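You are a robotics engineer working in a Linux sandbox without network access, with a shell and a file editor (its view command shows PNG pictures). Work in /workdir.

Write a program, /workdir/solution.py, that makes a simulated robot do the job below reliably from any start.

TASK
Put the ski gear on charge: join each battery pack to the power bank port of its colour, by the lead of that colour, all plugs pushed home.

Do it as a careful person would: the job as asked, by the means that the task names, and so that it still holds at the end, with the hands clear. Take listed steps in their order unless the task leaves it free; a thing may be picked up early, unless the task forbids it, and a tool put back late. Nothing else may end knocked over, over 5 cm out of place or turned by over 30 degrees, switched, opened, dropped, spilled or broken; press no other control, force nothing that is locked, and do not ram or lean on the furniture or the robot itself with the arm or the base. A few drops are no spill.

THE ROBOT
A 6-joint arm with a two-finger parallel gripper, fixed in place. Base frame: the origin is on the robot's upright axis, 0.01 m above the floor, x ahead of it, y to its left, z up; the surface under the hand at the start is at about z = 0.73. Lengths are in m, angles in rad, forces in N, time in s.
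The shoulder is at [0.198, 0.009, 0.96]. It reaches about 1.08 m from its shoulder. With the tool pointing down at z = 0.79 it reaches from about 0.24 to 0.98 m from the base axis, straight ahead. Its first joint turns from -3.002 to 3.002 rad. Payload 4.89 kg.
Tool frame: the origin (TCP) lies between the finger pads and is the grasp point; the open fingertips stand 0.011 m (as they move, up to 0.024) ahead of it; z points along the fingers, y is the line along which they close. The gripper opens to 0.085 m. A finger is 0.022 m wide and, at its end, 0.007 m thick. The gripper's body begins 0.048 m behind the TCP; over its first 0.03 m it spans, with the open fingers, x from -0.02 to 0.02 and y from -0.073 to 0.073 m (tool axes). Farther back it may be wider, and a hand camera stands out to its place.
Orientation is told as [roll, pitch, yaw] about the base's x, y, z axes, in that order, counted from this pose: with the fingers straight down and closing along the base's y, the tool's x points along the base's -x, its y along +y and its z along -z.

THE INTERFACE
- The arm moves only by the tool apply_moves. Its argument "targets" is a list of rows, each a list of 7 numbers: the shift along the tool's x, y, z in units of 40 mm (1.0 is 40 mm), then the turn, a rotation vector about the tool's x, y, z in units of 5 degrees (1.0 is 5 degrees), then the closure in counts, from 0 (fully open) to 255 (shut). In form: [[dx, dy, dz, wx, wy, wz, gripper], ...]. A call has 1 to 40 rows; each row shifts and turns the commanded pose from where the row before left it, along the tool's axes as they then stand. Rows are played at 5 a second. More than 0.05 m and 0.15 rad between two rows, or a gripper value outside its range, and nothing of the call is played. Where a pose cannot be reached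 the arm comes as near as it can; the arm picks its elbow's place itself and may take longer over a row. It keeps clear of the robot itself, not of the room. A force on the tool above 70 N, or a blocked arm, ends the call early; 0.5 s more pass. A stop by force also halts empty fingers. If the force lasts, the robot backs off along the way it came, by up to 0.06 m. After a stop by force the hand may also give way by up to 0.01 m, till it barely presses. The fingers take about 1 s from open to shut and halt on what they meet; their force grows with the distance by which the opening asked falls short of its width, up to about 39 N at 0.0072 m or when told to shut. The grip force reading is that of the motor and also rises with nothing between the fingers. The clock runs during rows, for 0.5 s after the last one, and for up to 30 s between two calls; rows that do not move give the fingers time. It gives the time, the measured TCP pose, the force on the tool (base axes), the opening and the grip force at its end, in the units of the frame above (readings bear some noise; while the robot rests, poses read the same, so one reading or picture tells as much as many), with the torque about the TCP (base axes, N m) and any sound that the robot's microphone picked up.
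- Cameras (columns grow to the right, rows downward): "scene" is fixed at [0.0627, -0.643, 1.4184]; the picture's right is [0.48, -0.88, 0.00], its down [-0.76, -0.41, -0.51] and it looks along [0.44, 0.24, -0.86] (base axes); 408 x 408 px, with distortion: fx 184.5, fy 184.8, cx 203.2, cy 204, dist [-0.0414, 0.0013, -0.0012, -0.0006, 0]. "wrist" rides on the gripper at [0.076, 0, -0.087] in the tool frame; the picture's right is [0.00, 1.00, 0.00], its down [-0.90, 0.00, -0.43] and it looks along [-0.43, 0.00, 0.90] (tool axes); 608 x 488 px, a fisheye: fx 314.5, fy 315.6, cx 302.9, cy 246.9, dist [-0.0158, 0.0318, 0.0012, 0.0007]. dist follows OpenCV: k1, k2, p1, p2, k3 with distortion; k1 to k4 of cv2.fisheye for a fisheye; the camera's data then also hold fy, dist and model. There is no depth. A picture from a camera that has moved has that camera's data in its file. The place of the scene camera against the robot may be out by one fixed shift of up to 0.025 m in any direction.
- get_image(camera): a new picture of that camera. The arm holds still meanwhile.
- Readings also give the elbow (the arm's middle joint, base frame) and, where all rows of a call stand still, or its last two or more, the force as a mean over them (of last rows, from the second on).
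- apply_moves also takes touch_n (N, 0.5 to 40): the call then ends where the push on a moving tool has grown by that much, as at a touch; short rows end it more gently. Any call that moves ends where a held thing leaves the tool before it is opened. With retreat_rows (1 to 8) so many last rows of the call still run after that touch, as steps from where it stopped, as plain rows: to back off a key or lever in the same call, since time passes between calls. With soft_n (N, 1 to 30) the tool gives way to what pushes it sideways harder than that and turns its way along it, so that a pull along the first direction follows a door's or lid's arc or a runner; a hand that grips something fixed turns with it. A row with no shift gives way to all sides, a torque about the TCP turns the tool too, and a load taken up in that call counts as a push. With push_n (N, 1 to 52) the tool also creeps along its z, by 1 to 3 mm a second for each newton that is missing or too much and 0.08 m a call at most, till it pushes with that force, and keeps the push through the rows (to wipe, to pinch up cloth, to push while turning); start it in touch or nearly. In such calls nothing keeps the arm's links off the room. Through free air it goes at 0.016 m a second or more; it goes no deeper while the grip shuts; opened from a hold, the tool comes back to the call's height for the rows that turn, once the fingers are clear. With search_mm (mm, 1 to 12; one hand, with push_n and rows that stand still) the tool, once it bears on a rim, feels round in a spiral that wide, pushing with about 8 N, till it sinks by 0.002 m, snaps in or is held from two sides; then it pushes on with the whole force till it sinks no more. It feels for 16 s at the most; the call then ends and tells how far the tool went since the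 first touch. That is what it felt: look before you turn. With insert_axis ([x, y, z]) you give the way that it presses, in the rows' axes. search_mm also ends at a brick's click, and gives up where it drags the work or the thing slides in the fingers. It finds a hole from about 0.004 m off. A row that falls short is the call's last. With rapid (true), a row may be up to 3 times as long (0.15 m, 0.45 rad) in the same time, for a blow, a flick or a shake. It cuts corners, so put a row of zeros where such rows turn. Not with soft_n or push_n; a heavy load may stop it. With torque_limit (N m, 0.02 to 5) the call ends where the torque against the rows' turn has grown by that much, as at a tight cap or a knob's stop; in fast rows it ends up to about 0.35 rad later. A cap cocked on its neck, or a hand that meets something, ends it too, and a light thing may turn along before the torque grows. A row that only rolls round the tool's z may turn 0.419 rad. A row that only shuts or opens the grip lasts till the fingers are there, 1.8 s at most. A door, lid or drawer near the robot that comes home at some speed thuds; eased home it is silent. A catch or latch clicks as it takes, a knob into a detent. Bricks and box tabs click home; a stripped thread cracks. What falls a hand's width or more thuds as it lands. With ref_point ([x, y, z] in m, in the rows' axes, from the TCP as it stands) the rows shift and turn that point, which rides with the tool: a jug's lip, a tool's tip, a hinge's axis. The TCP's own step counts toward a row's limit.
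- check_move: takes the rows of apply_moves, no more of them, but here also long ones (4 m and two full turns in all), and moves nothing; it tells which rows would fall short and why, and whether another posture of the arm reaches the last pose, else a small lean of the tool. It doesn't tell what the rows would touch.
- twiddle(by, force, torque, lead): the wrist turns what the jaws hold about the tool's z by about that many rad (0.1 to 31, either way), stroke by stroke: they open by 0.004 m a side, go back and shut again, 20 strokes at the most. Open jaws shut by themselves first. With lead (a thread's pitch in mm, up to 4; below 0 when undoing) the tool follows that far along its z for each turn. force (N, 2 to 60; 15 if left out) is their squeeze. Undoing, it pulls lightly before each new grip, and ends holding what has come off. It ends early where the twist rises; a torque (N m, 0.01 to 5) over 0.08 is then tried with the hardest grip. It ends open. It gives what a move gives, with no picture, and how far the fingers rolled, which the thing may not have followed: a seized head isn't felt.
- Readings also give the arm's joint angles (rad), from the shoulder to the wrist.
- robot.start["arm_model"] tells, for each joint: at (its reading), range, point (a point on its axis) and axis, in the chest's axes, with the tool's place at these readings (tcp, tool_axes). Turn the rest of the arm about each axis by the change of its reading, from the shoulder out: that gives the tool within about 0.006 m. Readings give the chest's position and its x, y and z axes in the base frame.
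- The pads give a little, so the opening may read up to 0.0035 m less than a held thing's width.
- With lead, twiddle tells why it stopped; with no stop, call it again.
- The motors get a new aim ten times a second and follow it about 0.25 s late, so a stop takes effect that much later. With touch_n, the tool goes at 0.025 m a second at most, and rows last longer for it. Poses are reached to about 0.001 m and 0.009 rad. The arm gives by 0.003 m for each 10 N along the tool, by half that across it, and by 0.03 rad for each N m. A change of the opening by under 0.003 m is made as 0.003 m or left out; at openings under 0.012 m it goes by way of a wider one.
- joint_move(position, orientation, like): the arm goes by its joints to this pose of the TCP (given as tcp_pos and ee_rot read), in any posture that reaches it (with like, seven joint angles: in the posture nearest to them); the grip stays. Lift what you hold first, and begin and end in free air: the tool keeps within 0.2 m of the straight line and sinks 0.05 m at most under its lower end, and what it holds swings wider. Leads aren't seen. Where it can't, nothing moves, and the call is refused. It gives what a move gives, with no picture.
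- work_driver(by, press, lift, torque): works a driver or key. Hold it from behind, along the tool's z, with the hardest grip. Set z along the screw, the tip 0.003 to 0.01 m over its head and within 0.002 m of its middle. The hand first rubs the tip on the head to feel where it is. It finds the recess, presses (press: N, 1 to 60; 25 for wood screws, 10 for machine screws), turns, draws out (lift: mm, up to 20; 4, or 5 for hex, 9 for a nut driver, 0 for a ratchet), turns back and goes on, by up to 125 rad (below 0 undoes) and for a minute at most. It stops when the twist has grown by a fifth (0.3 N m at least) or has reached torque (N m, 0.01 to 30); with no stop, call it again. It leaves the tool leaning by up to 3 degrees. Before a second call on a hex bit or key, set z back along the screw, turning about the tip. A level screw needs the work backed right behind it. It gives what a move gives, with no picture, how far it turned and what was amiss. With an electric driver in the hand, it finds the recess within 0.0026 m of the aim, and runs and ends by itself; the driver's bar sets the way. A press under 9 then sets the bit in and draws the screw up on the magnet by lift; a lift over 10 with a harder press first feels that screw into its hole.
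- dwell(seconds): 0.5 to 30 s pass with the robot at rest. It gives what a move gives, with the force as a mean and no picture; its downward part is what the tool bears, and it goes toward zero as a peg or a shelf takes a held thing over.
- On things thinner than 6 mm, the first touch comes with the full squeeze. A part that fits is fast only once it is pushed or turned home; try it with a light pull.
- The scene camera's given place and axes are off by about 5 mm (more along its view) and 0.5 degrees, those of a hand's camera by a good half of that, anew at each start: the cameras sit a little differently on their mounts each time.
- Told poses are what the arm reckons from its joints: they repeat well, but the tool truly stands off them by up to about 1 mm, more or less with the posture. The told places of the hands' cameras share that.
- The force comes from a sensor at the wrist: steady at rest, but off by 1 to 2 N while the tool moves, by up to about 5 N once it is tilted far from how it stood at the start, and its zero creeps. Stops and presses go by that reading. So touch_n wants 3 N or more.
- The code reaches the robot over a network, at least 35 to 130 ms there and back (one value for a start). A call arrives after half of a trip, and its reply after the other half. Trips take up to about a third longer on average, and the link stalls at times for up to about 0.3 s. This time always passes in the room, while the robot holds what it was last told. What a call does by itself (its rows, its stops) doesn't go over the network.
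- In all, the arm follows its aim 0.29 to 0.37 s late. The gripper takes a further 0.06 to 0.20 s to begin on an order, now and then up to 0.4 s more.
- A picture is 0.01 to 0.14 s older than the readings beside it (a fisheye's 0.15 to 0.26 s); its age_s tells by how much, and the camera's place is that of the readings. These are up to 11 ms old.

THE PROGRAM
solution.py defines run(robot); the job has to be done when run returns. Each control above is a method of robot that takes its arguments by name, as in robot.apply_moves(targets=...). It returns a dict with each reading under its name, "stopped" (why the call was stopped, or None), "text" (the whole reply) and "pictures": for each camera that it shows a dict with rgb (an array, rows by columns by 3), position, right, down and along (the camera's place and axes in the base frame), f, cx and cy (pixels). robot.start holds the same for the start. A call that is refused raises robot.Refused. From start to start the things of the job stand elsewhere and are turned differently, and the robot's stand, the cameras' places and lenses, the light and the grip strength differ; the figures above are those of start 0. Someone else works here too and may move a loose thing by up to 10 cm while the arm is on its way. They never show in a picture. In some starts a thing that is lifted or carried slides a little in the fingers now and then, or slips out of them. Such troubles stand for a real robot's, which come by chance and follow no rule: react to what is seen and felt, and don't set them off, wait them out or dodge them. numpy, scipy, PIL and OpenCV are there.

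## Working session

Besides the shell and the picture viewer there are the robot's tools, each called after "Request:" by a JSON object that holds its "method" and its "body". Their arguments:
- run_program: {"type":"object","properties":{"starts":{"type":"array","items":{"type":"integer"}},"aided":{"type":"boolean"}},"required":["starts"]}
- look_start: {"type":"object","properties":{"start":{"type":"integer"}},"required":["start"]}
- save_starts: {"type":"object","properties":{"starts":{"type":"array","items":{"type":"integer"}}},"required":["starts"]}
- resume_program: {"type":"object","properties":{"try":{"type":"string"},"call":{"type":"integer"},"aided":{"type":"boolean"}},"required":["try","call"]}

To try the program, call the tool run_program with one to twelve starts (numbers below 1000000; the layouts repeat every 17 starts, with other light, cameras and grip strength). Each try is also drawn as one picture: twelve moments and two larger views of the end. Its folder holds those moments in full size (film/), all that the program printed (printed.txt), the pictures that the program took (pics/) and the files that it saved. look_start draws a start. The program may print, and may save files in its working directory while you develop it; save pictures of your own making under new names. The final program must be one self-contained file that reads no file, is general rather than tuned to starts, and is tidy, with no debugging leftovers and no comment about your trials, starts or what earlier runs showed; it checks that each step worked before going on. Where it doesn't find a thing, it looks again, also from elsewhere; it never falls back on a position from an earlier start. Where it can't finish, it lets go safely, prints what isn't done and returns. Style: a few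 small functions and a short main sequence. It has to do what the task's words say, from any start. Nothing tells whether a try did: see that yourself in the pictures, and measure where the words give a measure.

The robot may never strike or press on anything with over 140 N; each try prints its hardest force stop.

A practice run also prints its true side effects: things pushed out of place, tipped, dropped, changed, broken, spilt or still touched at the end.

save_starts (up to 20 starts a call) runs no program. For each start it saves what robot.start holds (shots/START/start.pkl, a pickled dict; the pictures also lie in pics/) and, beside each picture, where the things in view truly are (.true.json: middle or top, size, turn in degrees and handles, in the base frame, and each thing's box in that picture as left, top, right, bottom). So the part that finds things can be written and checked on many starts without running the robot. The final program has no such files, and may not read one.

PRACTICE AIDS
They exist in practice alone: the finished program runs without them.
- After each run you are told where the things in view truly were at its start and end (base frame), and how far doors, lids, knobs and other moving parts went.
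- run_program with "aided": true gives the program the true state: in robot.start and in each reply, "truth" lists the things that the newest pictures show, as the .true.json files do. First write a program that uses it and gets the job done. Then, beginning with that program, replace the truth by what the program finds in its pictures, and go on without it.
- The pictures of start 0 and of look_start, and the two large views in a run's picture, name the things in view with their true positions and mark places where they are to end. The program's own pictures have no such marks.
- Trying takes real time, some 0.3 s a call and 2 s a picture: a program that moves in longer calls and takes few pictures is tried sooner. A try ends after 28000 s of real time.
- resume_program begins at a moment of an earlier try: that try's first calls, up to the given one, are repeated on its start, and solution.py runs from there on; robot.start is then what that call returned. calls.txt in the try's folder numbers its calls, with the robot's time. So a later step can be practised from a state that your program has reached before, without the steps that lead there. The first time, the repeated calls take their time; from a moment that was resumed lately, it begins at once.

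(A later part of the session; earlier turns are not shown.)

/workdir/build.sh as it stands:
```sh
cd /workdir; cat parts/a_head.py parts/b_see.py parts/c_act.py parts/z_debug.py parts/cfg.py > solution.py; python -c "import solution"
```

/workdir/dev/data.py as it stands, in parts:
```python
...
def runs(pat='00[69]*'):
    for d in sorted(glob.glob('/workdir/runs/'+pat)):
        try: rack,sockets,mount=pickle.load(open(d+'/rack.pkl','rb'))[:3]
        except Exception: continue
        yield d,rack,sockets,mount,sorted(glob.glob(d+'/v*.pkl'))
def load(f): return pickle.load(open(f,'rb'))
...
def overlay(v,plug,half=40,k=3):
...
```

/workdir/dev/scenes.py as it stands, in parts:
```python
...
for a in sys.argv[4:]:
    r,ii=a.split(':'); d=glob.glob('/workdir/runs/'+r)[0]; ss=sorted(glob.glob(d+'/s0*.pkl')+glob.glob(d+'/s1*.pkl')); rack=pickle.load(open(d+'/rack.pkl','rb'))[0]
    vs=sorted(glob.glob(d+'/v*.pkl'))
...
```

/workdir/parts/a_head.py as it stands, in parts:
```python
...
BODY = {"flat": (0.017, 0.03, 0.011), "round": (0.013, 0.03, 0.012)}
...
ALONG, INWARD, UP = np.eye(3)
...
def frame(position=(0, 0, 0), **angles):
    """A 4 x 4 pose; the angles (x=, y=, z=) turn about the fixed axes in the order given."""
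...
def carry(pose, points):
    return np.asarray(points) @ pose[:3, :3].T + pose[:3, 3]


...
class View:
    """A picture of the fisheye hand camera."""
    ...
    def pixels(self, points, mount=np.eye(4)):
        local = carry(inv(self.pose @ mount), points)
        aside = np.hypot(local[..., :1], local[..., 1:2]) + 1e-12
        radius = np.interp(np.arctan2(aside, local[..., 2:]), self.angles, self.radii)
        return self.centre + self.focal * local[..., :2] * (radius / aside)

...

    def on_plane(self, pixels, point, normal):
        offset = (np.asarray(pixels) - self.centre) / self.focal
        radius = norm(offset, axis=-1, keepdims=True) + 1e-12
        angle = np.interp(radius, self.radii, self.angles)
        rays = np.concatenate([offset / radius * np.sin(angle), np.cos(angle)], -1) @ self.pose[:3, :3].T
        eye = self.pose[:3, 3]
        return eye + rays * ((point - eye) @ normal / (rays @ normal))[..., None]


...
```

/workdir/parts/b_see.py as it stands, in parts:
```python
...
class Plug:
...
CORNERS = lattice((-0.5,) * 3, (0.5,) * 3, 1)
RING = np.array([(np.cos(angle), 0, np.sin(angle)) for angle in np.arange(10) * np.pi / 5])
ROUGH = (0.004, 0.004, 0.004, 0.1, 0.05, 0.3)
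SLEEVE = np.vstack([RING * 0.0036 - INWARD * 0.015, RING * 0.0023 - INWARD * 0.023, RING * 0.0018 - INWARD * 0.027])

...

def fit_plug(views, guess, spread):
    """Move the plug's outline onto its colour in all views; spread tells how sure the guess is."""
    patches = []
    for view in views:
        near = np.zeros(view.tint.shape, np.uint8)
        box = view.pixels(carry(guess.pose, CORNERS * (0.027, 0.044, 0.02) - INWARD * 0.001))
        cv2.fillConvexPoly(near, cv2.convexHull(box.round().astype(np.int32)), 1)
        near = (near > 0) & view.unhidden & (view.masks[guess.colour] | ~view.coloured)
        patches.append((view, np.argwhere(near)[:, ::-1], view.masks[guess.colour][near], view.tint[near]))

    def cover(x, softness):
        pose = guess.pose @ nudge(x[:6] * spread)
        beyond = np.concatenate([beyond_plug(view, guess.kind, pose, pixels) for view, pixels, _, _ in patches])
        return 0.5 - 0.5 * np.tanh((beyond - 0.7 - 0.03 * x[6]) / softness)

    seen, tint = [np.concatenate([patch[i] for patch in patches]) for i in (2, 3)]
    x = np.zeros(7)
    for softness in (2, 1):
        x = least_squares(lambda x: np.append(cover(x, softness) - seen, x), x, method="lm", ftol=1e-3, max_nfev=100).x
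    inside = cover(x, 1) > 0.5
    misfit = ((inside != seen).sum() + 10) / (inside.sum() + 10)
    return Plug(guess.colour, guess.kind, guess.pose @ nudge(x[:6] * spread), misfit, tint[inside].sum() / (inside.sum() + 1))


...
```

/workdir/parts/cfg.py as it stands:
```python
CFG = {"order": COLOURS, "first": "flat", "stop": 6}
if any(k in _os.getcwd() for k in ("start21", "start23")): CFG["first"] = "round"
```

View /workdir/dev/a.png

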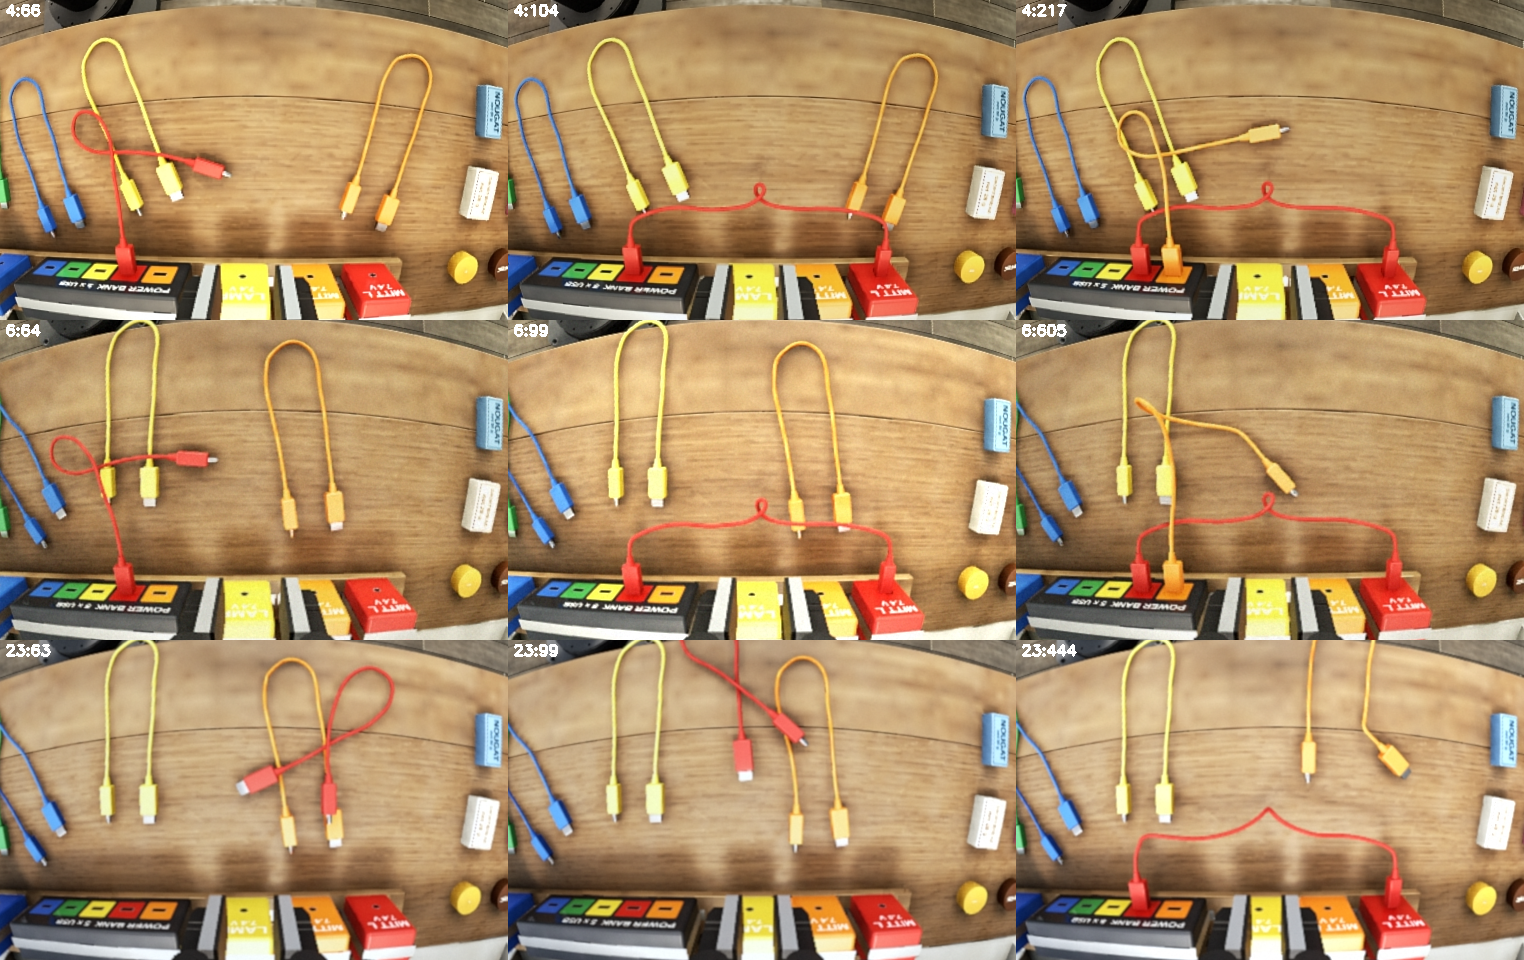

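```bash
cd /workdir && cat > dev/lg.py <<'E'
import sys,re,glob
# compact log: lg.py run [from] [to] [regex]
d=glob.glob('/workdir/runs/'+sys.argv[1])[0]; a=int(sys.argv[2]) if len(sys.argv)>2 else 0; b=int(sys.argv[3]) if len(sys.argv)>3 else 1e9
pat=sys.argv[4] if len(sys.argv)>4 else '.'
acc=''
for l in open(d+'/log.txt'):
    m=re.match(r'\[(\d+)\] (.*)',l)
    if not m or '|' in l or not a<=int(m[1])<=b: continue
    p=re.match(r'\s+push (\S+) \[\s*(\S+)\s+(\S+)\s+(\S+)\s*\] ?(.*)',m[2])
    if p: acc+=f' {float(p[1]):.1f}/{-float(p[3]):.0f}'+('*' if 'snap' in p[5] else ''); last=p; continue
    if acc:
        if re.search(pat,'push'): print('   push',acc,'Fxz',last[2],last[4])
        acc=''
    if m[2].startswith(('cord','scene')) or not re.search(pat,m[2]): continue
    print(re.sub(r'(\d)\.([ \]])',r'\1\2',re.sub(r' +',' ',l.rstrip())).replace('[ ','[')[:170])
E
python dev/lg.py 011_start4 194 320 'held|before|push|FAILED|after'; echo; python dev/lg.py 011_start6 0 280 'held|before|push|FAILED|after'; echo;  python dev/lg.py 011_start23 0 330 'held|before|push|FAILED|after'; echo; python dev/lg.py 011_start21 0 130 'held|before|push|FAILED|after'
```

```text
[194] before [1 -0.6 0.5][0 0 1] tilt 90 [2.14 0.94 -0.4 ]
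   push  0.0/-0 1.6/2 2.1/5 3.6/9 4.1/11 5.7/15 6.6/16 9.9/13* 10.5/19* 10.6/25* Fxz 0.07 1.3
[205] after [1.5 0.8 1.5][0 0 1] tilt 90 [1.5 -1.07 -6.6 ]
[226] held 0.1345 [-0.9 0.9 -0.3][2 -0 0] true [1.1 0.3 0.5][12 0 -1] tilt 74
[229] before [1.9 -1.4 1.6][0 0 -0] tilt 86 [1.87 0.77 0.7 ]
   push  0.0/-0 2.0/0 2.9/3 3.3/8 3.5/13 3.8/17 6.8/15 7.2/19 7.8/24 7.9/28 8.1/33 8.2/39 Fxz 3.18 3.3
[243] FAILED the plug did not go in
[264] held 0.1502 [-0.7 1.2 -1.7][-1 0 0] true [1.1 0.2 0.5][14 0 -0] tilt 71
[267] before [0.9 -1.6 1.6][0 0 -0] tilt 86 [2.48 0.81 -0.4 ]
   push  0.0/-0 1.9/1 3.0/3 3.3/8 3.6/14 6.5/13 6.8/17 7.4/20 8.0/23 8.2/26 8.4/32 8.5/37 Fxz 1.83 3.1
[281] FAILED the plug did not go in
[302] held 0.1569 [-1 0.9 -1.4][-1 -0 0] true [2.1 -0.3 0.4][15 0 -1] tilt 71
[305] before [1.7 -0.4 0.6][0 0 -0] tilt 86 [1.85 0.45 0.1 ]
   push  0.0/-0 1.5/2 1.8/5 1.9/11 4.6/11 5.0/14 5.8/18 6.7/21 7.1/23 7.2/30 7.1/35 9.7/34 9.8/38 Fxz 1.95 -0.5
[320] FAILED the plug did not go in

[37] held 0.105 [-0.1 0.9 -0.3][-0 0 0] true [0.2 -0.5 -0.8][15 0 1] tilt 72
[40] before [0.5 -1.6 0 ][0 0 0] tilt 87 [-0.81 -0 -0.7 ]
   push  0.0/-0 2.0/-0 3.3/2 4.6/7 4.9/9 6.2/12 7.0/15 10.5/10* 11.6/14* 11.7/21* 11.8/25* Fxz 2.5 1.1
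[52] after [-0.1 1.5 1 ][0 0 0] tilt 89 [-3.75 -1.4 -4.5 ]
[73] held 0.1495 [-0.1 1.1 -1.1][-0 0 1] true [0.4 0.5 -0.4][15 0 -1] tilt 72
[76] before [-0.1 -0.4 0.4][0 0 -1] tilt 86 [0.22 -1.69 -0.2 ]
   push  0.0/-0 0.1/3 0.2/9 0.5/15 4.8/8 5.2/11 7.3/12 8.5/14* 8.7/19* 8.8/25* Fxz 3.64 2.1
[87] after [0.8 -1.3 2.4][0 0 -1] tilt 86 [-1.5 -3.93 -2.5 ]
[126] held 0.1308 [-0.4 0.7 -0.3][-2 -0 1] true [0.6 0.9 -0.1][16 -0 -0] tilt 73
[129] before [1 -0.9 -0 ][0 0 -1] tilt 89 [-0.94 0.28 -0.4 ]
   push  0.0/-0 1.8/1 3.1/3 4.1/6 5.2/8 6.2/12 7.2/15 10.6/9* 11.1/13* 11.1/20* 11.2/25* Fxz 2.17 2.3
[141] after [0.6 1.1 1 ][0 0 -1] tilt 88 [-2.3 -4.03 -3.5 ]
[180] held 0.1253 [-0.4 3.2 -2 ][4 0 -0] true [-0.3 -1 2 ][-0 10 -93] tilt 71
[183] before [-1.2 -2.5 1.8][0 0 -94] tilt 81 [0.06 0.31 -0.5 ]
   push  0.0/-0 2.5/-0 4.2/-0 5.7/2 5.7/6 6.5/12 9.0/11 9.5/15 10.3/18 10.8/21 11.1/28 11.2/31 11.3/37 Fxz 3.96 2.5
[198] FAILED the plug did not go in
[219] held 0.1399 [-0.3 2.9 -1.8][4 0 -1] true [-0.9 -0.9 1.3][0 10 -89] tilt 71
[222] before [-0.2 -2.5 1.8][0 0 -88] tilt 81 [-0.2 -0.03 -0.7 ]
   push  0.0/-0 2.4/-0 4.2/-0 5.5/2 5.7/6 6.0/11 8.7/11 9.4/14 10.5/17 10.8/23 11.0/28 11.3/30 11.5/35 11.5/40 Fxz 1.81 3.9
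[238] FAILED the plug did not go in
[259] held 0.1411 [-0.3 3.1 -1.9][4 0 -0] true [-0.3 -1.5 2.1][-0 10 -91] tilt 71
[262] before [-0.2 -2.4 0.8][0 0 -95] tilt 81 [0.01 -0.1 -0.1 ]
   push  0.0/-0 1.6/0 4.0/-1 5.0/2 5.3/6 6.2/11 6.9/16 8.9/12 10.0/17 10.5/20 10.4/26 10.7/30 10.8/36 10.9/42 Fxz 4.33 3.4
[278] FAILED the plug did not go in

[37] held 0.1682 [-0.1 2.5 -0.8][2 -0 0] true [0.2 -2.6 -1 ][12 -0 0] tilt 72
[40] before [0.6 -3.7 -0.8][0 0 -0] tilt 84 [0.25 -0.37 -0.3 ]
   push  0.0/-0 1.2/2 1.3/8 1.5/14 1.5/19 1.6/22 1.8/27 2.0/33 2.1/37 Fxz 3.35 2.7
[51] FAILED the plug did not go in
[108] held 0.1911 [-0.7 2.1 -0.8][0 -0 0] true [0.5 -2.3 -0.6][14 -0 -1] tilt 70
[111] before [0.6 -3.7 -0.8][0 0 -0] tilt 84 [0.34 0.45 0.1 ]
   push  0.0/-0 0.8/4 0.9/9 1.1/14 1.2/20 1.4/25 1.5/27 1.7/32 1.7/38 Fxz 3.9 2.9
[122] FAILED the plug did not go in
[179] held 0.1349 [-0.3 2 -0.7][4 -0 0] true [-0 -2.1 -0.4][10 0 -0] tilt 73
[182] before [0.6 -3.7 -0.8][0 0 -0] tilt 84 [-0.49 0.64 -0.3 ]
   push  0.0/-0 1.0/5 1.1/9 1.2/14 1.4/20 1.3/26 1.5/27 1.7/33 2.0/38 Fxz 2.24 3.5
[193] FAILED the plug did not go in
[250] held 0.1363 [-0.2 2 -0.8][3 -0 0] true [-0.1 -3 0.1][12 -0 -1] tilt 72
[253] before [0.6 -3.7 -0.8][0 0 -0] tilt 84 [-0.4 0.75 0.1 ]
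   push  0.0/-0 0.5/4 0.5/9 0.6/15 0.8/20 0.8/26 0.9/28 1.1/33 1.3/38 Fxz 2.96 2.9
[264] FAILED the plug did not go in
[321] held 0.1888 [-0.2 2 -0.5][4 -0 -0] true [0.5 -1.8 -1.4][10 0 -0] tilt 76
[324] before [0.5 -2.7 -0.8][0 0 -0] tilt 87 [1.92 -3.07 0.5 ]

[55] held 0.1719 [0.3 2.2 -0.7][3 0 0] true [-0.5 -1.3 -0.1][12 0 -0] tilt 72
[58] before [-0.8 -1.9 0.5][0 0 -1] tilt 83 [0.73 -0.44 0.3 ]
   push  0.0/-0 2.3/0 4.3/0 5.3/2 5.9/6 7.5/7 8.4/11 9.5/14 10.1/18 10.3/21 10.4/26 10.6/31 10.8/36 Fxz 2.26 3.2
[73] FAILED the plug did not go in
[94] held 0.1801 [0.2 2 -1 ][1 0 0] true [0.2 -2 -0.3][13 -0 -1] tilt 71
[97] before [-0.5 -2.8 0.5][0 0 -0] tilt 83 [0.22 -0.46 0.3 ]
   push  0.0/-0 2.2/0 4.0/-0 5.5/0 6.3/4 7.1/7 8.9/9 9.9/13 10.4/15 10.8/21 10.9/24 11.1/29 11.2/34 11.4/39 Fxz 4.07 2.5
[113] FAILED the plug did not go in
```

```bash
cd /workdir/dev && cat >> data.py <<'E'
import re
def tool(r,rack):
    rd=r['reading']; return np.linalg.inv(rack)@S.frame(rd['tcp_pos'],x=rd['ee_rot'][0],y=rd['ee_rot'][1],z=rd['ee_rot'][2])@S.frame(y=np.pi)
def true_pose(t,rack): return np.linalg.inv(rack)@S.frame(t['centre'],x=np.radians(t['tilt']-90),z=np.radians(t['yaw']))@S.frame((0,-0.001,0))
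def tagged(pat,tag):
    """pictures whose call number carries the tag in the log; with nearest true plug"""
    for d,rack,sockets,mount,fs in runs(pat):
        for l in open(d+'/log.txt'):
            m=re.match(r'\[(\d+)\] '+tag+' ',l)
            if not m: continue
            r=load(f'{d}/v{int(m[1]):04d}.pkl'); T=tool(r,rack); c=S.carry(T,(0,0,.075 if tag=='hover' else .02))
            ts=[t for t in r['truth'] or [] if t['name'].endswith('plug') and 'tilt' in t and 'yaw' in t]
            if not ts: continue
            t=min(ts,key=lambda t:np.linalg.norm(true_pose(t,rack)[:3,3]-c))
            yield d.split('/')[-1]+':'+m[1],S.View(r['pic'],rack,mount),T,S.Plug(*t['name'].split()[:2],true_pose(t,rack))
E
python - <<'E'
from data import *
ims=[]
for name,v,T,p in tagged('011*','held'):
    if name.split('start')[1] not in ('4:37','4:75','4:131','4:226','23:37','21:55'): continue
    v.unhidden[:],v.coloured[:]=True,False
    ims.append(overlay(v,p,45,3))
cv2.imwrite('a.png',np.hstack(ims))
E
```

```text
(no output)
```

View /workdir/dev/a.png

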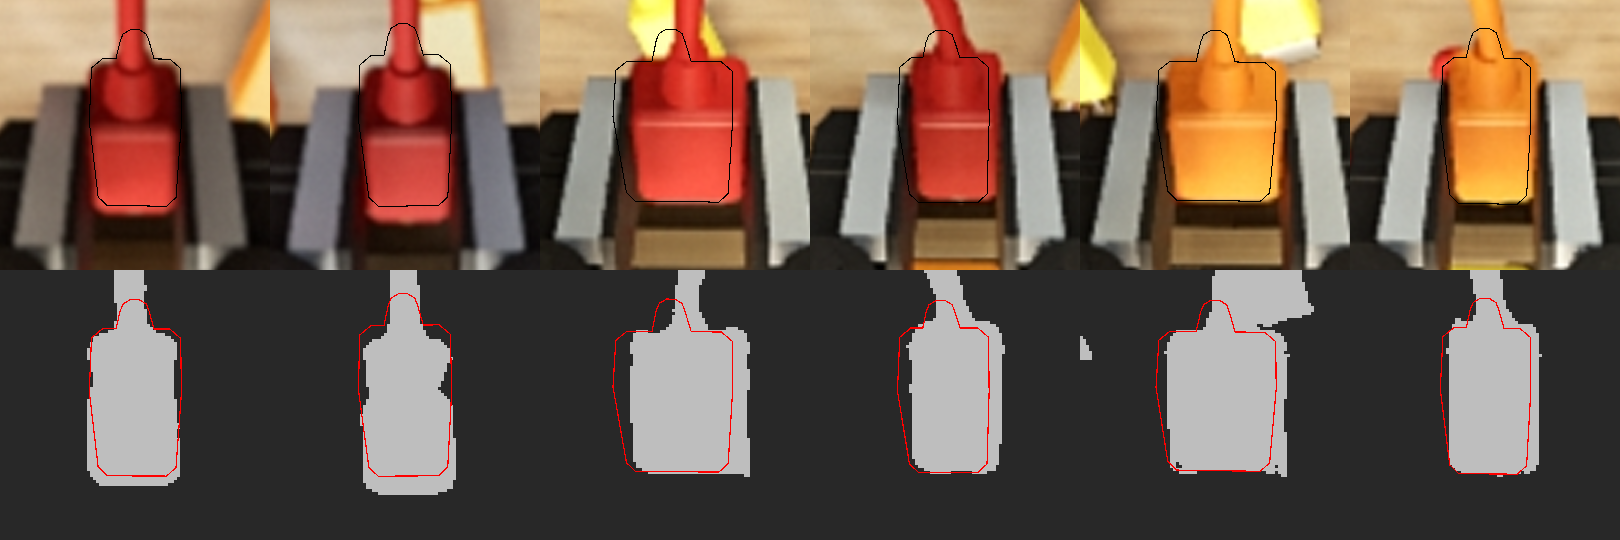

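```bash
cd /workdir/dev && cat > ih.py <<'E'
from data import *
from scipy.spatial.transform import Rotation as R
pit=lambda P:np.degrees(np.arcsin(P[2,1]))
for name,v,T,p in tagged(sys.argv[1],'held'):
    v.unhidden[:],v.coloured[:]=True,False
    g=S.Plug(p.colour,p.kind,T@S.frame((-0.002,0,0.001))@np.linalg.inv(S.PLUG_GRIP))
    a=S.fit_plug([v],g,(0.002,1e-5,0.002,1e-4,1e-4,1e-4))
    lo,hi=np.sort(v.pixels(S.carry(a.pose,np.outer([-1,1],[S.BODY[p.kind][0]/2-.0018,0,0])))[:,0])
    v.unhidden[:]=(np.arange(608)>lo)&(np.arange(608)<hi)
    b=S.fit_plug([v],a,(1e-5,1e-5,0.003,0.2,1e-4,1e-4))
    e=np.linalg.inv(b.pose)@p.pose
    print(name[4:],p.colour[0],p.kind[0],f'm {b.misfit:.2f} true {pit(p.pose)-pit(g.pose):.1f} est {pit(b.pose)-pit(g.pose):.1f} err {pit(b.pose)-pit(p.pose):.1f}',(e[:3,3]*1000).round(1))
E
python ih.py '011*'
```

```text
start21:55 r r m 0.09 true -3.7 est 7.6 err 11.3 [-0.5  0.9 -0. ]
start21:94 r r m 0.10 true -4.7 est 7.9 err 12.6 [0.2 0.1 0.2]
start23:37 r r m 0.10 true -3.6 est 5.7 err 9.3 [ 0.2  0.1 -1.5]
start23:108 r r m 0.10 true -6.0 est 6.7 err 12.7 [ 0.5 -0.5  0.2]
start23:179 r r m 0.08 true -2.8 est 7.8 err 10.6 [-0.  -0.3 -0.4]
start23:250 r r m 0.09 true -3.6 est 7.6 err 11.2 [-0.1 -1.2  0.6]
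start23:321 r r m 0.09 true 0.2 est 7.9 err 7.8 [ 0.6 -0.2 -1.3]
start23:399 r f m 0.12 true -3.8 est -1.1 err 2.7 [ 0.7  0.5 -1.9]
start23:453 o r m 0.13 true -1.7 est 4.0 err 5.8 [ 0.6 -2.4 -0.2]
start4:37 r f m 0.10 true -1.7 est -0.8 err 0.9 [2.2 0.2 0. ]
start4:75 r r m 0.13 true -2.8 est 2.0 err 4.8 [ 1.6 -0.6  1.5]
start4:131 o f m 0.13 true -2.6 est 12.9 err 15.5 [1.6 0.3 3.1]
start4:191 o f m 0.10 true -2.6 est 3.0 err 5.6 [1.5 0.  1.4]
start4:226 o r m 0.11 true -1.8 est 5.6 err 7.4 [1.  0.6 1.3]
start4:264 o r m 0.15 true -5.1 est 2.5 err 7.6 [1.1 1.9 0.6]
start4:302 o r m 0.15 true -4.8 est 3.0 err 7.8 [ 2.  -0.   1.6]
start6:37 r f m 0.10 true -3.5 est 0.2 err 3.7 [ 0.2  1.2 -1.1]
start6:73 r r m 0.13 true -3.9 est -0.0 err 3.9 [ 0.3  0.9 -0. ]
start6:126 o f m 0.12 true -2.8 est -1.3 err 1.5 [0.4 1.7 0. ]
start6:180 o r m 0.09 true -5.0 est 8.5 err 13.5 [-0.2  2.   1.3]
start6:219 o r m 0.11 true -5.1 est 8.4 err 13.6 [-0.7  2.3  0.5]
start6:259 o r m 0.09 true -4.8 est 8.6 err 13.4 [-0.2  2.   1.1]
start6:317 o r m 0.11 true -4.7 est 6.7 err 11.5 [-0.2  2.2  0.4]
start6:357 o r m 0.10 true -4.8 est 8.0 err 12.8 [-0.4  0.7  0.4]
start6:397 o r m 0.11 true -4.9 est 8.5 err 13.4 [-0.5  2.7  0.2]
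start6:455 o r m 0.11 true -4.9 est 6.5 err 11.4 [-0.6  1.5  1.3]
start6:494 o r m 0.11 true -4.6 est 7.7 err 12.3 [-0.6  1.3  0.8]
start6:534 o r m 0.11 true -4.7 est 8.2 err 12.9 [-0.6  1.7  0.2]
start6:574 o r m 0.11 true -4.7 est 7.4 err 12.2 [-0.8  1.7  1.2]
start6:614 o r m 0.09 true -4.7 est 8.1 err 12.8 [-0.7  1.9  1.1]
```

```bash
cd /workdir && python - <<'E'
s=open('parts/b_see.py').read()
a=s.index('def fit_plug'); b=s.index('    def cover(')
s=s[:a]+'''def fit_plug(views, guess, spread):
    """Move the plug's outline onto its colour in all views; spread tells how sure the guess is."""
    patches = []
    for view in views:
        near = view.shadow(carry(guess.pose, CORNERS * (0.027, 0.044, 0.02))) & ~view.shadow(carry(guess.pose, CORD))
        near &= view.unhidden & (view.masks[guess.colour] | ~view.coloured)
        patches.append((view, np.argwhere(near)[:, ::-1], view.masks[guess.colour][near], view.tint[near]))

'''+s[b:]
s=s.replace(", RING * 0.0018 - INWARD * 0.027])","])\nCORD = np.vstack([RING * 0.003 - INWARD * 0.021, RING * 0.003 - INWARD * 0.04])")
open('parts/b_see.py','w').write(s)
s=open('parts/a_head.py').read()
s=s.replace('''    def on_plane(''','''    def shadow(self, points):
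        """The mask of the pixels that a convex body covers."""
        hull = cv2.convexHull(self.pixels(points).round().astype(np.int32))
        return cv2.fillConvexPoly(np.zeros(self.tint.shape, np.uint8), hull, 1) > 0

    def on_plane(''')
open('parts/a_head.py','w').write(s)
E
sh build.sh; cd dev; python ih.py '011*' | head -22; cat > hv.py <<'E'
from data import *
pit=lambda P:np.degrees(np.arcsin(P[2,1]))
E={}
for name,v,T,p in tagged(sys.argv[1],'hover'):
    d,n=name.split(':'); _,rack,so,mount,fs=next(runs(d)); fs=[f for f in fs if int(f[-8:-4])<int(n)][-5:]
    vs=[S.View(load(f)['pic'],rack,mount) for f in fs]
    a=S.fit_plug(vs,p,S.ROUGH); a=S.fit_plug(vs,a,S.ROUGH); b=S.fit_plug(vs+[v],a,S.ROUGH)
    E.setdefault((d,p.kind),[]).append([pit(a.pose)-pit(p.pose),pit(b.pose)-pit(p.pose),a.misfit,*(np.linalg.inv(p.pose)@b.pose)[:3,3]*1000])
for k,e in E.items(): print(k,len(e),np.mean(e,0),np.std(e,0))
E
python hv.py '011*'
```

```text
start21:55 r r m 0.01 true -3.7 est -3.3 err 0.5 [-0.5  1.  -1.7]
start21:94 r r m 0.01 true -4.7 est -4.7 err 0.1 [ 0.3  0.2 -1.9]
start23:37 r r m 0.01 true -3.6 est -3.1 err 0.5 [ 0.3  0.4 -2.9]
start23:108 r r m 0.01 true -6.0 est -5.4 err 0.6 [ 0.6 -0.3 -2. ]
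start23:179 r r m 0.01 true -2.8 est -1.1 err 1.7 [ 0.  -0.2 -1.8]
start23:250 r r m 0.01 true -3.6 est -3.2 err 0.4 [-0.  -1.2 -1.4]
start23:321 r r m 0.03 true 0.2 est -5.4 err -5.6 [ 0.6  0.3 -3.6]
start23:399 r f m 0.03 true -3.8 est -3.4 err 0.4 [ 0.6  0.6 -2.2]
start23:453 o r m 0.05 true -1.7 est -1.9 err -0.2 [ 0.6 -2.3 -1.4]
start4:37 r f m 0.01 true -1.7 est -2.1 err -0.4 [ 2.2  0.3 -0.2]
start4:75 r r m 0.02 true -2.8 est -1.1 err 1.7 [ 1.6 -0.7  1. ]
start4:131 o f m 0.13 true -2.6 est -2.7 err -0.0 [ 1.5 -0.4  0.4]
start4:191 o f m 0.02 true -2.6 est -2.7 err -0.1 [ 1.4 -0.1  0.5]
start4:226 o r m 0.02 true -1.8 est -1.6 err 0.3 [1.1 0.5 0.2]
start4:264 o r m 0.02 true -5.1 est -4.4 err 0.8 [ 1.2  1.9 -0.3]
start4:302 o r m 0.02 true -4.8 est -4.9 err -0.1 [ 2.1 -0.1  0.2]
start6:37 r f m 0.02 true -3.5 est -3.2 err 0.3 [ 0.2  1.3 -1.6]
start6:73 r r m 0.02 true -3.9 est -3.4 err 0.5 [ 0.4  0.9 -0.5]
start6:126 o f m 0.01 true -2.8 est -3.4 err -0.6 [ 0.5  1.8 -0.2]
start6:180 o r m 0.01 true -5.0 est -0.0 err 5.0 [-0.3  1.8  0.2]
start6:219 o r m 0.04 true -5.1 est -0.7 err 4.4 [-0.8  2.2 -0.5]
start6:259 o r m 0.01 true -4.8 est -1.0 err 3.9 [-0.2  1.9 -0.1]
('011_start21', 'round') 2 [ 1.15  1.35  0.11 -0.03  0.97  0.61] [0.48 0.49 0.05 0.02 0.34 0.  ]
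('011_start23', 'round') 6 [ 1.29  1.57  0.08 -0.11  1.34  0.79] [0.93 1.18 0.02 0.47 0.26 0.43]
('011_start23', 'flat') 1 [ 1.71  0.78  0.07 -0.48  1.11  0.7 ] [0. 0. 0. 0. 0. 0.]
('011_start4', 'flat') 3 [ 0.51  0.73  0.11 -1.52 -0.18 -1.22] [1.23 0.67 0.03 0.15 0.08 0.2 ]
('011_start4', 'round') 12 [ 0.31  2.13  0.1  -1.21  1.39 -1.  ] [0.37 0.63 0.01 0.48 0.43 0.22]
('011_start6', 'flat') 2 [ 1.68  1.47  0.07 -0.43  0.08 -0.14] [0.49 0.25 0.01 0.51 0.09 0.27]
('011_start6', 'round') 12 [ 4.94  4.38  0.24 -1.63  1.96 -0.77] [16.7  21.43  0.16  0.76  1.08  0.38]
```

```bash
cd /workdir && cat parts/a_head.py
```

```text
"""Join each battery pack to the power bank port of its colour.

After the rack has been surveyed, all poses are in the rack's frame: x along the rack, y into
the sockets, z up from the table. A plug's own frame is at the middle of its body, y toward its tip.
"""
import itertools
from dataclasses import dataclass

import cv2
import numpy as np
from numpy.linalg import inv, norm
from scipy import ndimage
from scipy.optimize import least_squares
from scipy.spatial import cKDTree
from scipy.spatial.transform import Rotation

COLOURS = ("red", "orange", "yellow", "green", "blue")
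BODY = {"flat": (0.017, 0.03, 0.011), "round": (0.013, 0.03, 0.012)}
TIP = 0.025
HOME = -0.016
TABLE_GUESS = 0.74
SOCKET_HEIGHT = 0.045
PORT_PITCH = 0.034
FINGERTIP = 0.024
LEAN = 0.45
ALONG, INWARD, UP = np.eye(3)


class Failed(Exception):
    """A step did not work out."""


# ---- Poses and moves

def frame(position=(0, 0, 0), **angles):
    """A 4 x 4 pose; the angles (x=, y=, z=) turn about the fixed axes in the order given."""
    pose = np.eye(4)
    pose[:3, 3] = position
    if angles:
        pose[:3, :3] = Rotation.from_euler("".join(angles), list(angles.values())).as_matrix().reshape(3, 3)
    return pose


def nudge(change):
    """The pose given by a shift and a rotation vector."""
    pose = frame(change[:3])
    pose[:3, :3] = Rotation.from_rotvec(change[3:6]).as_matrix()
    return pose


def carry(pose, points):
    return np.asarray(points) @ pose[:3, :3].T + pose[:3, 3]


def heading_of(direction):
    return np.arctan2(-direction[0], direction[1])


def hand_pose(position, heading, lean):
    """Fingers down and leaning along the heading, the camera behind them."""
    return frame(position, x=lean, z=heading) @ frame(x=np.pi, z=-np.pi / 2)


class Arm:
    """Straight moves of the hand, and pictures from it, in the frame self.origin."""

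    def __init__(self, robot):
        self.robot = robot
        self.reading = robot.start
        self.closure = 0.0
        self.sounds = ""
        self.origin = self.mount = np.eye(4)
        self.told_camera = inv(self.pose) @ self.look().pose

    @property
    def pose(self):
        roll, pitch, yaw = self.reading["ee_rot"]
        return inv(self.origin) @ frame(self.reading["tcp_pos"], x=roll, y=pitch, z=yaw) @ frame(y=np.pi)

    @property
    def force(self):
        return self.reading["contact_force"] @ self.origin[:3, :3]

    def rows(self, goals, step):
        rows, here = [], self.pose
        for goal in goals:
            change = inv(here) @ goal
            shift, turn = change[:3, 3], Rotation.from_matrix(change[:3, :3]).as_rotvec()
            count = int(max(norm(shift) / step, norm(turn) / 0.13)) + 1
            for i in range(count):
                local = Rotation.from_rotvec(-turn * i / count).apply(shift / count)
                rows.append([*(local / 0.04).tolist(), *(np.degrees(turn / count) / 5).tolist(), self.closure])
            here = goal
        return rows

    def still(self, count):
        return [[0, 0, 0, 0, 0, 0, self.closure]] * count

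    def play(self, rows, **options):
        """True if all the rows were played."""
        for first in range(0, len(rows), 40):
            self.reading = self.robot.apply_moves(targets=rows[first:first + 40], **options)
            self.sounds += str(self.reading.get("heard") or "")
            if self.reading["stopped"] or "out of reach" in self.reading["text"]:
                return False
        return True

    def move(self, *goals, step=0.04, **options):
        return self.play(self.rows(goals, step) + self.still(3), **options)

    def shift(self, offset, **options):
        return self.move(frame(offset) @ self.pose, **options)

    def reaches(self, *goals):
        return "every row is in reach" in self.robot.check_move(targets=self.rows(goals, 0.5)[:40])["text"]

    def open_to(self, width):
        self.closure = float(np.clip(255 * (1 - width / 0.0853), 0, 255))
        self.play(self.still(3))

    def aim(self, target, heading, lean, distance):
        """The hand's pose that has the target in the middle of its picture."""
        pose = hand_pose((0, 0, 0), heading, lean)
        return frame(target - carry(pose @ self.told_camera, (0, 0, distance))) @ pose

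    def look(self):
        return View(self.robot.get_image(camera="wrist")["pictures"]["wrist"], self.origin, self.mount)


# ---- Pictures

class View:
    """A picture of the fisheye hand camera."""

    def __init__(self, picture, origin, mount):
        self.rgb = picture["rgb"].astype(np.float32)
        told = frame(picture["position"])
        told[:3, :3] = np.transpose([picture["right"], picture["down"], picture["along"]])
        self.pose = inv(origin) @ told @ mount
        self.focal = np.array([picture["f"], picture["fy"]])
        self.centre = np.array([picture["cx"], picture["cy"]])
        self.angles = np.linspace(0, np.pi, 300)
        self.radii = self.angles * np.polyval([*picture["dist"][3::-1], 1], self.angles ** 2)
        self.masks, self.tint = colour_masks(self.rgb)
        self.coloured = np.any(list(self.masks.values()), axis=0)
        offset = (np.indices(self.tint.shape)[::-1].transpose(1, 2, 0) - self.centre) / self.focal
        self.unhidden = (offset[..., 1] < 0.11) & (norm(offset, axis=2) < 0.98) & (self.coloured | (self.rgb.min(2) < 225))

    def pixels(self, points, mount=np.eye(4)):
        local = carry(inv(self.pose @ mount), points)
        aside = np.hypot(local[..., :1], local[..., 1:2]) + 1e-12
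        radius = np.interp(np.arctan2(aside, local[..., 2:]), self.angles, self.radii)
        return self.centre + self.focal * local[..., :2] * (radius / aside)

    def sample(self, image, points):
        """The image's values where the points show; zero outside the picture."""
        columns, rows = np.clip(self.pixels(points) + 1.5, 0, np.add(image.shape[::-1], 1)).astype(int).T
        return np.pad(image, 1)[rows, columns]

    def shadow(self, points):
        """The mask of the pixels that a convex body covers."""
        hull = cv2.convexHull(self.pixels(points).round().astype(np.int32))
        return cv2.fillConvexPoly(np.zeros(self.tint.shape, np.uint8), hull, 1) > 0

    def on_plane(self, pixels, point, normal):
        offset = (np.asarray(pixels) - self.centre) / self.focal
        radius = norm(offset, axis=-1, keepdims=True) + 1e-12
        angle = np.interp(radius, self.radii, self.angles)
        rays = np.concatenate([offset / radius * np.sin(angle), np.cos(angle)], -1) @ self.pose[:3, :3].T
        eye = self.pose[:3, 3]
        return eye + rays * ((point - eye) @ normal / (rays @ normal))[..., None]


def blur(image, sigma):
    return cv2.GaussianBlur(image.astype(np.float32), (0, 0), sigma)


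def colour_masks(rgb):
    """Masks of the five colours, judged against the wooden table, and a tint: above 0 yellow, below 0 orange.

    Glare makes yellow and orange look alike, so their masks overlap there.
    """
    light = blur(np.minimum(rgb, 170) + 86 * np.arctanh(np.maximum(rgb - 170, 0) / 86), 0.5)
    hue, saturation, value = cv2.split(cv2.cvtColor(light, cv2.COLOR_RGB2HSV))
    woody = (abs(hue - 31) < 13) & (abs(saturation - 0.47) < 0.18) & (value > 90)
    wood = np.median(light[woody] if woody.any() else light.reshape(-1, 3), axis=0) + 0.1
    chroma = saturation * value / wood[1]
    red, green, blue = cv2.split(light / wood * np.float32([1.27, 1, 0.68]))
    redness, yellowness, glare = red - green, green - blue, rgb[..., 0] > 242
    contrast = green - cv2.medianBlur(np.clip(green * 100, 0, 255).astype(np.uint8), 91) / 100
    warm = np.where(glare, yellowness > np.clip(0.7 - 0.8 * contrast, 0.3, 0.46),
                    (abs(hue - 51) < 36) & ((yellowness > 0.46) | (saturation > 0.76) & (chroma > 0.55)))
    tint = warm * np.where(glare, 0.2 * np.tanh(2.5 * yellowness - 2.7 * redness - 0.8),
                           np.tanh(5 + 3.3 * yellowness - 21 * redness))
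    nearby = blur(tint, 2) / (blur(warm, 2) + 0.01)
    return {
        "red": (abs(hue - 178) > 163) & (chroma > 0.45) & (saturation > 0.4) & ~warm,
        "orange": warm & (nearby < 0.22),
        "yellow": warm & (nearby > -0.22),
        "green": (abs(hue - 126) < 39) & (chroma > 0.2) & (saturation > 0.22) & ~glare,
        "blue": (abs(hue - 215) < 36) & (chroma > 0.16) & (saturation > 0.2),
    }, tint


def blobs(mask, least):
    count, labels, stats, centres = cv2.connectedComponentsWithStats(mask.astype(np.uint8))
    return [(labels == i, centres[i]) for i in range(1, count) if stats[i, cv2.CC_STAT_AREA] >= least]


# ---- The rack

def rack_frame(middle, along):
    heading = np.arctan2(along[1], along[0])
    return frame(middle, z=heading if np.cross(along, middle)[2] > 0 else heading + np.pi)


def spot_bank(view):
    """The bank shows as five evenly spaced patches of different colours."""
    found = [(colour, view.on_plane(centre, UP * (TABLE_GUESS + SOCKET_HEIGHT), UP)) for colour in COLOURS
             for _, centre in blobs(ndimage.binary_opening(view.masks[colour], np.ones((2, 2))), 20)]
    places = np.array([place for _, place in found])
    best, least = None, 0.008
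    for first, last in itertools.combinations(places, 2):
        if abs(norm(last - first) / (4 * PORT_PITCH) - 1) < 0.15:
            gaps = norm(np.linspace(first, last, 5)[:, None] - places, axis=2)
            if len({found[i][0] for i in gaps.argmin(1)}) >= 4 and gaps.min(1).max() < least:
                best, least = rack_frame((first + last) / 2, last - first), gaps.min(1).max()
    return best


def find_bank(arm):
    """Look round from high up, beginning on the side where the hand is."""
    x, y, z = arm.pose[:3, 3]
    bearings = sorted((-1.2, -0.6, 0.0, 0.6, 1.2), key=lambda bearing: abs(bearing - np.arctan2(y, x)))
    arm.shift(UP * (1.13 - z))
    for reach, bearing in itertools.product((0.5, 0.62, 0.42), bearings):
        place = np.array([reach * np.cos(bearing), reach * np.sin(bearing), 1.13])
        swing = np.linspace(0, bearing - np.arctan2(arm.pose[1, 3], arm.pose[0, 3]), 5)
        arm.move(*[frame(z=angle) @ arm.pose for angle in swing], hand_pose(place, bearing - np.pi / 2, 0.35))
        rack = spot_bank(arm.look())
        if rack is not None:
            return rack
    raise Failed("the power bank was not found")


def spot_holes(view, rack):
    """Dark holes in the coloured parts of the rack's face, as (view, pixel, hue round the hole)."""
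    value, holes = view.rgb.max(2), []
    for hole, centre in blobs(ndimage.binary_fill_holes(view.coloured) & ~view.coloured, 20):
        x, _, z = carry(inv(rack), view.on_plane(centre, rack[:3, 3], rack[:3, 1]))
        if abs(z) > 0.025:
            continue
        ring = np.median(view.rgb[ndimage.binary_dilation(hole, iterations=3) & ~hole], axis=0)
        dark = np.clip(2.2 - 3 * value / ring.max(), 0, 1) * hole
        if (dark > 0.5).sum() < 0.25 * hole.sum():
            continue
        outline = view.on_plane(np.argwhere(dark > 0.5)[:, ::-1], rack[:3, 3], rack[:3, 1])
        width, _, height = np.ptp(carry(inv(rack), outline), axis=0)
        if abs(width - (0.013 if abs(x) < 2.7 * PORT_PITCH else 0.006)) < 0.0035 and height < 0.009:
            hue = cv2.cvtColor(ring[None, None], cv2.COLOR_RGB2HSV)[0, 0, 0]
            holes.append((view, np.array(ndimage.center_of_mass(dark)[::-1]), (hue + 60) % 360))
    return holes


def group_holes(holes, rack):
    """Sort the sightings by socket, on the line where most of their rays meet."""
    places = [carry(inv(rack), [view.on_plane(pixel, carry(rack, INWARD * depth), carry(frame(z=turn), rack[:3, 1]))
                                for view, pixel, _ in holes])
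              for depth in np.arange(-0.025, 0.026, 0.002) for turn in np.arange(-0.06, 0.061, 0.015)]
    places = max(places, key=lambda points: np.exp(-norm(points - points[:, None], axis=2) / 0.003).sum())
    groups = {tuple(np.flatnonzero(norm(places - place, axis=1) < 0.012)) for place in places}
    return [(places[list(group)].mean(0), [holes[i] for i in group]) for group in groups if len(group) >= 2]


def triangulate(groups):
    """The sockets' places and the error of the camera's mount, fitted together."""
    def misfit(x):
        errors = [view.pixels(place, nudge(x)) - pixel
                  for place, (_, holes) in zip(x[6:].reshape(-1, 3), groups) for view, pixel, _ in holes]
        return np.concatenate([*errors, x[:3] / 0.006, x[3:6] / 0.012])

    fit = least_squares(misfit, np.concatenate([np.zeros(6), *[place for place, _ in groups]]), loss="soft_l1", x_scale=0.001)
    debug("ba", [len(g) for _, g in groups], np.std(fit.fun[:-6]), abs(fit.fun).max(), fit.x[:6] * 1000)
    return fit.x[6:].reshape(-1, 3), nudge(fit.x)


def survey_rack(arm):
    """Find the ten sockets from several sides, and make the rack's frame the arm's."""
    rack, holes = find_bank(arm), []
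    stations = [(0.17, 0, 0.5), (0.14, 0.3, 0.65), (0.06, -0.6, 0.55), (0, 0, 0.2), (-0.12, 0.6, 0.55), (-0.18, 0, 0.55),
                (-0.24, 0.3, 0.65), (-0.26, 0, 0.7), (-0.1, 0, 0.7), (0.1, 0, 0.7), (0.22, -0.3, 0.7)]
    for number, (along, turn, lean) in enumerate(stations):
        arm.move(arm.aim(carry(rack, ALONG * along), heading_of(rack[:3, 1]) + turn, lean, 0.21))
        holes += spot_holes(arm.look(), rack)
        groups = group_holes(holes, rack) if number >= 6 and holes else []
        if len(groups) == 2 * len(COLOURS):
            break
    else:
        raise Failed("not all sockets were found")
    places, arm.mount = triangulate(groups)
    arm.origin = rack_frame(places.mean(0) - UP * SOCKET_HEIGHT, np.linalg.svd(places - places.mean(0))[2][0])
    hues = [np.median([hue for _, _, hue in group]) for _, group in groups]
    ports, packs = np.split(np.argsort(norm(places - rack[:3, 3], axis=1)), 2)
    return {(colour, kind): carry(inv(arm.origin), places[i]) for kind, members in zip(BODY, (ports, packs))
            for colour, i in zip(COLOURS, sorted(members, key=hues.__getitem__))}
```

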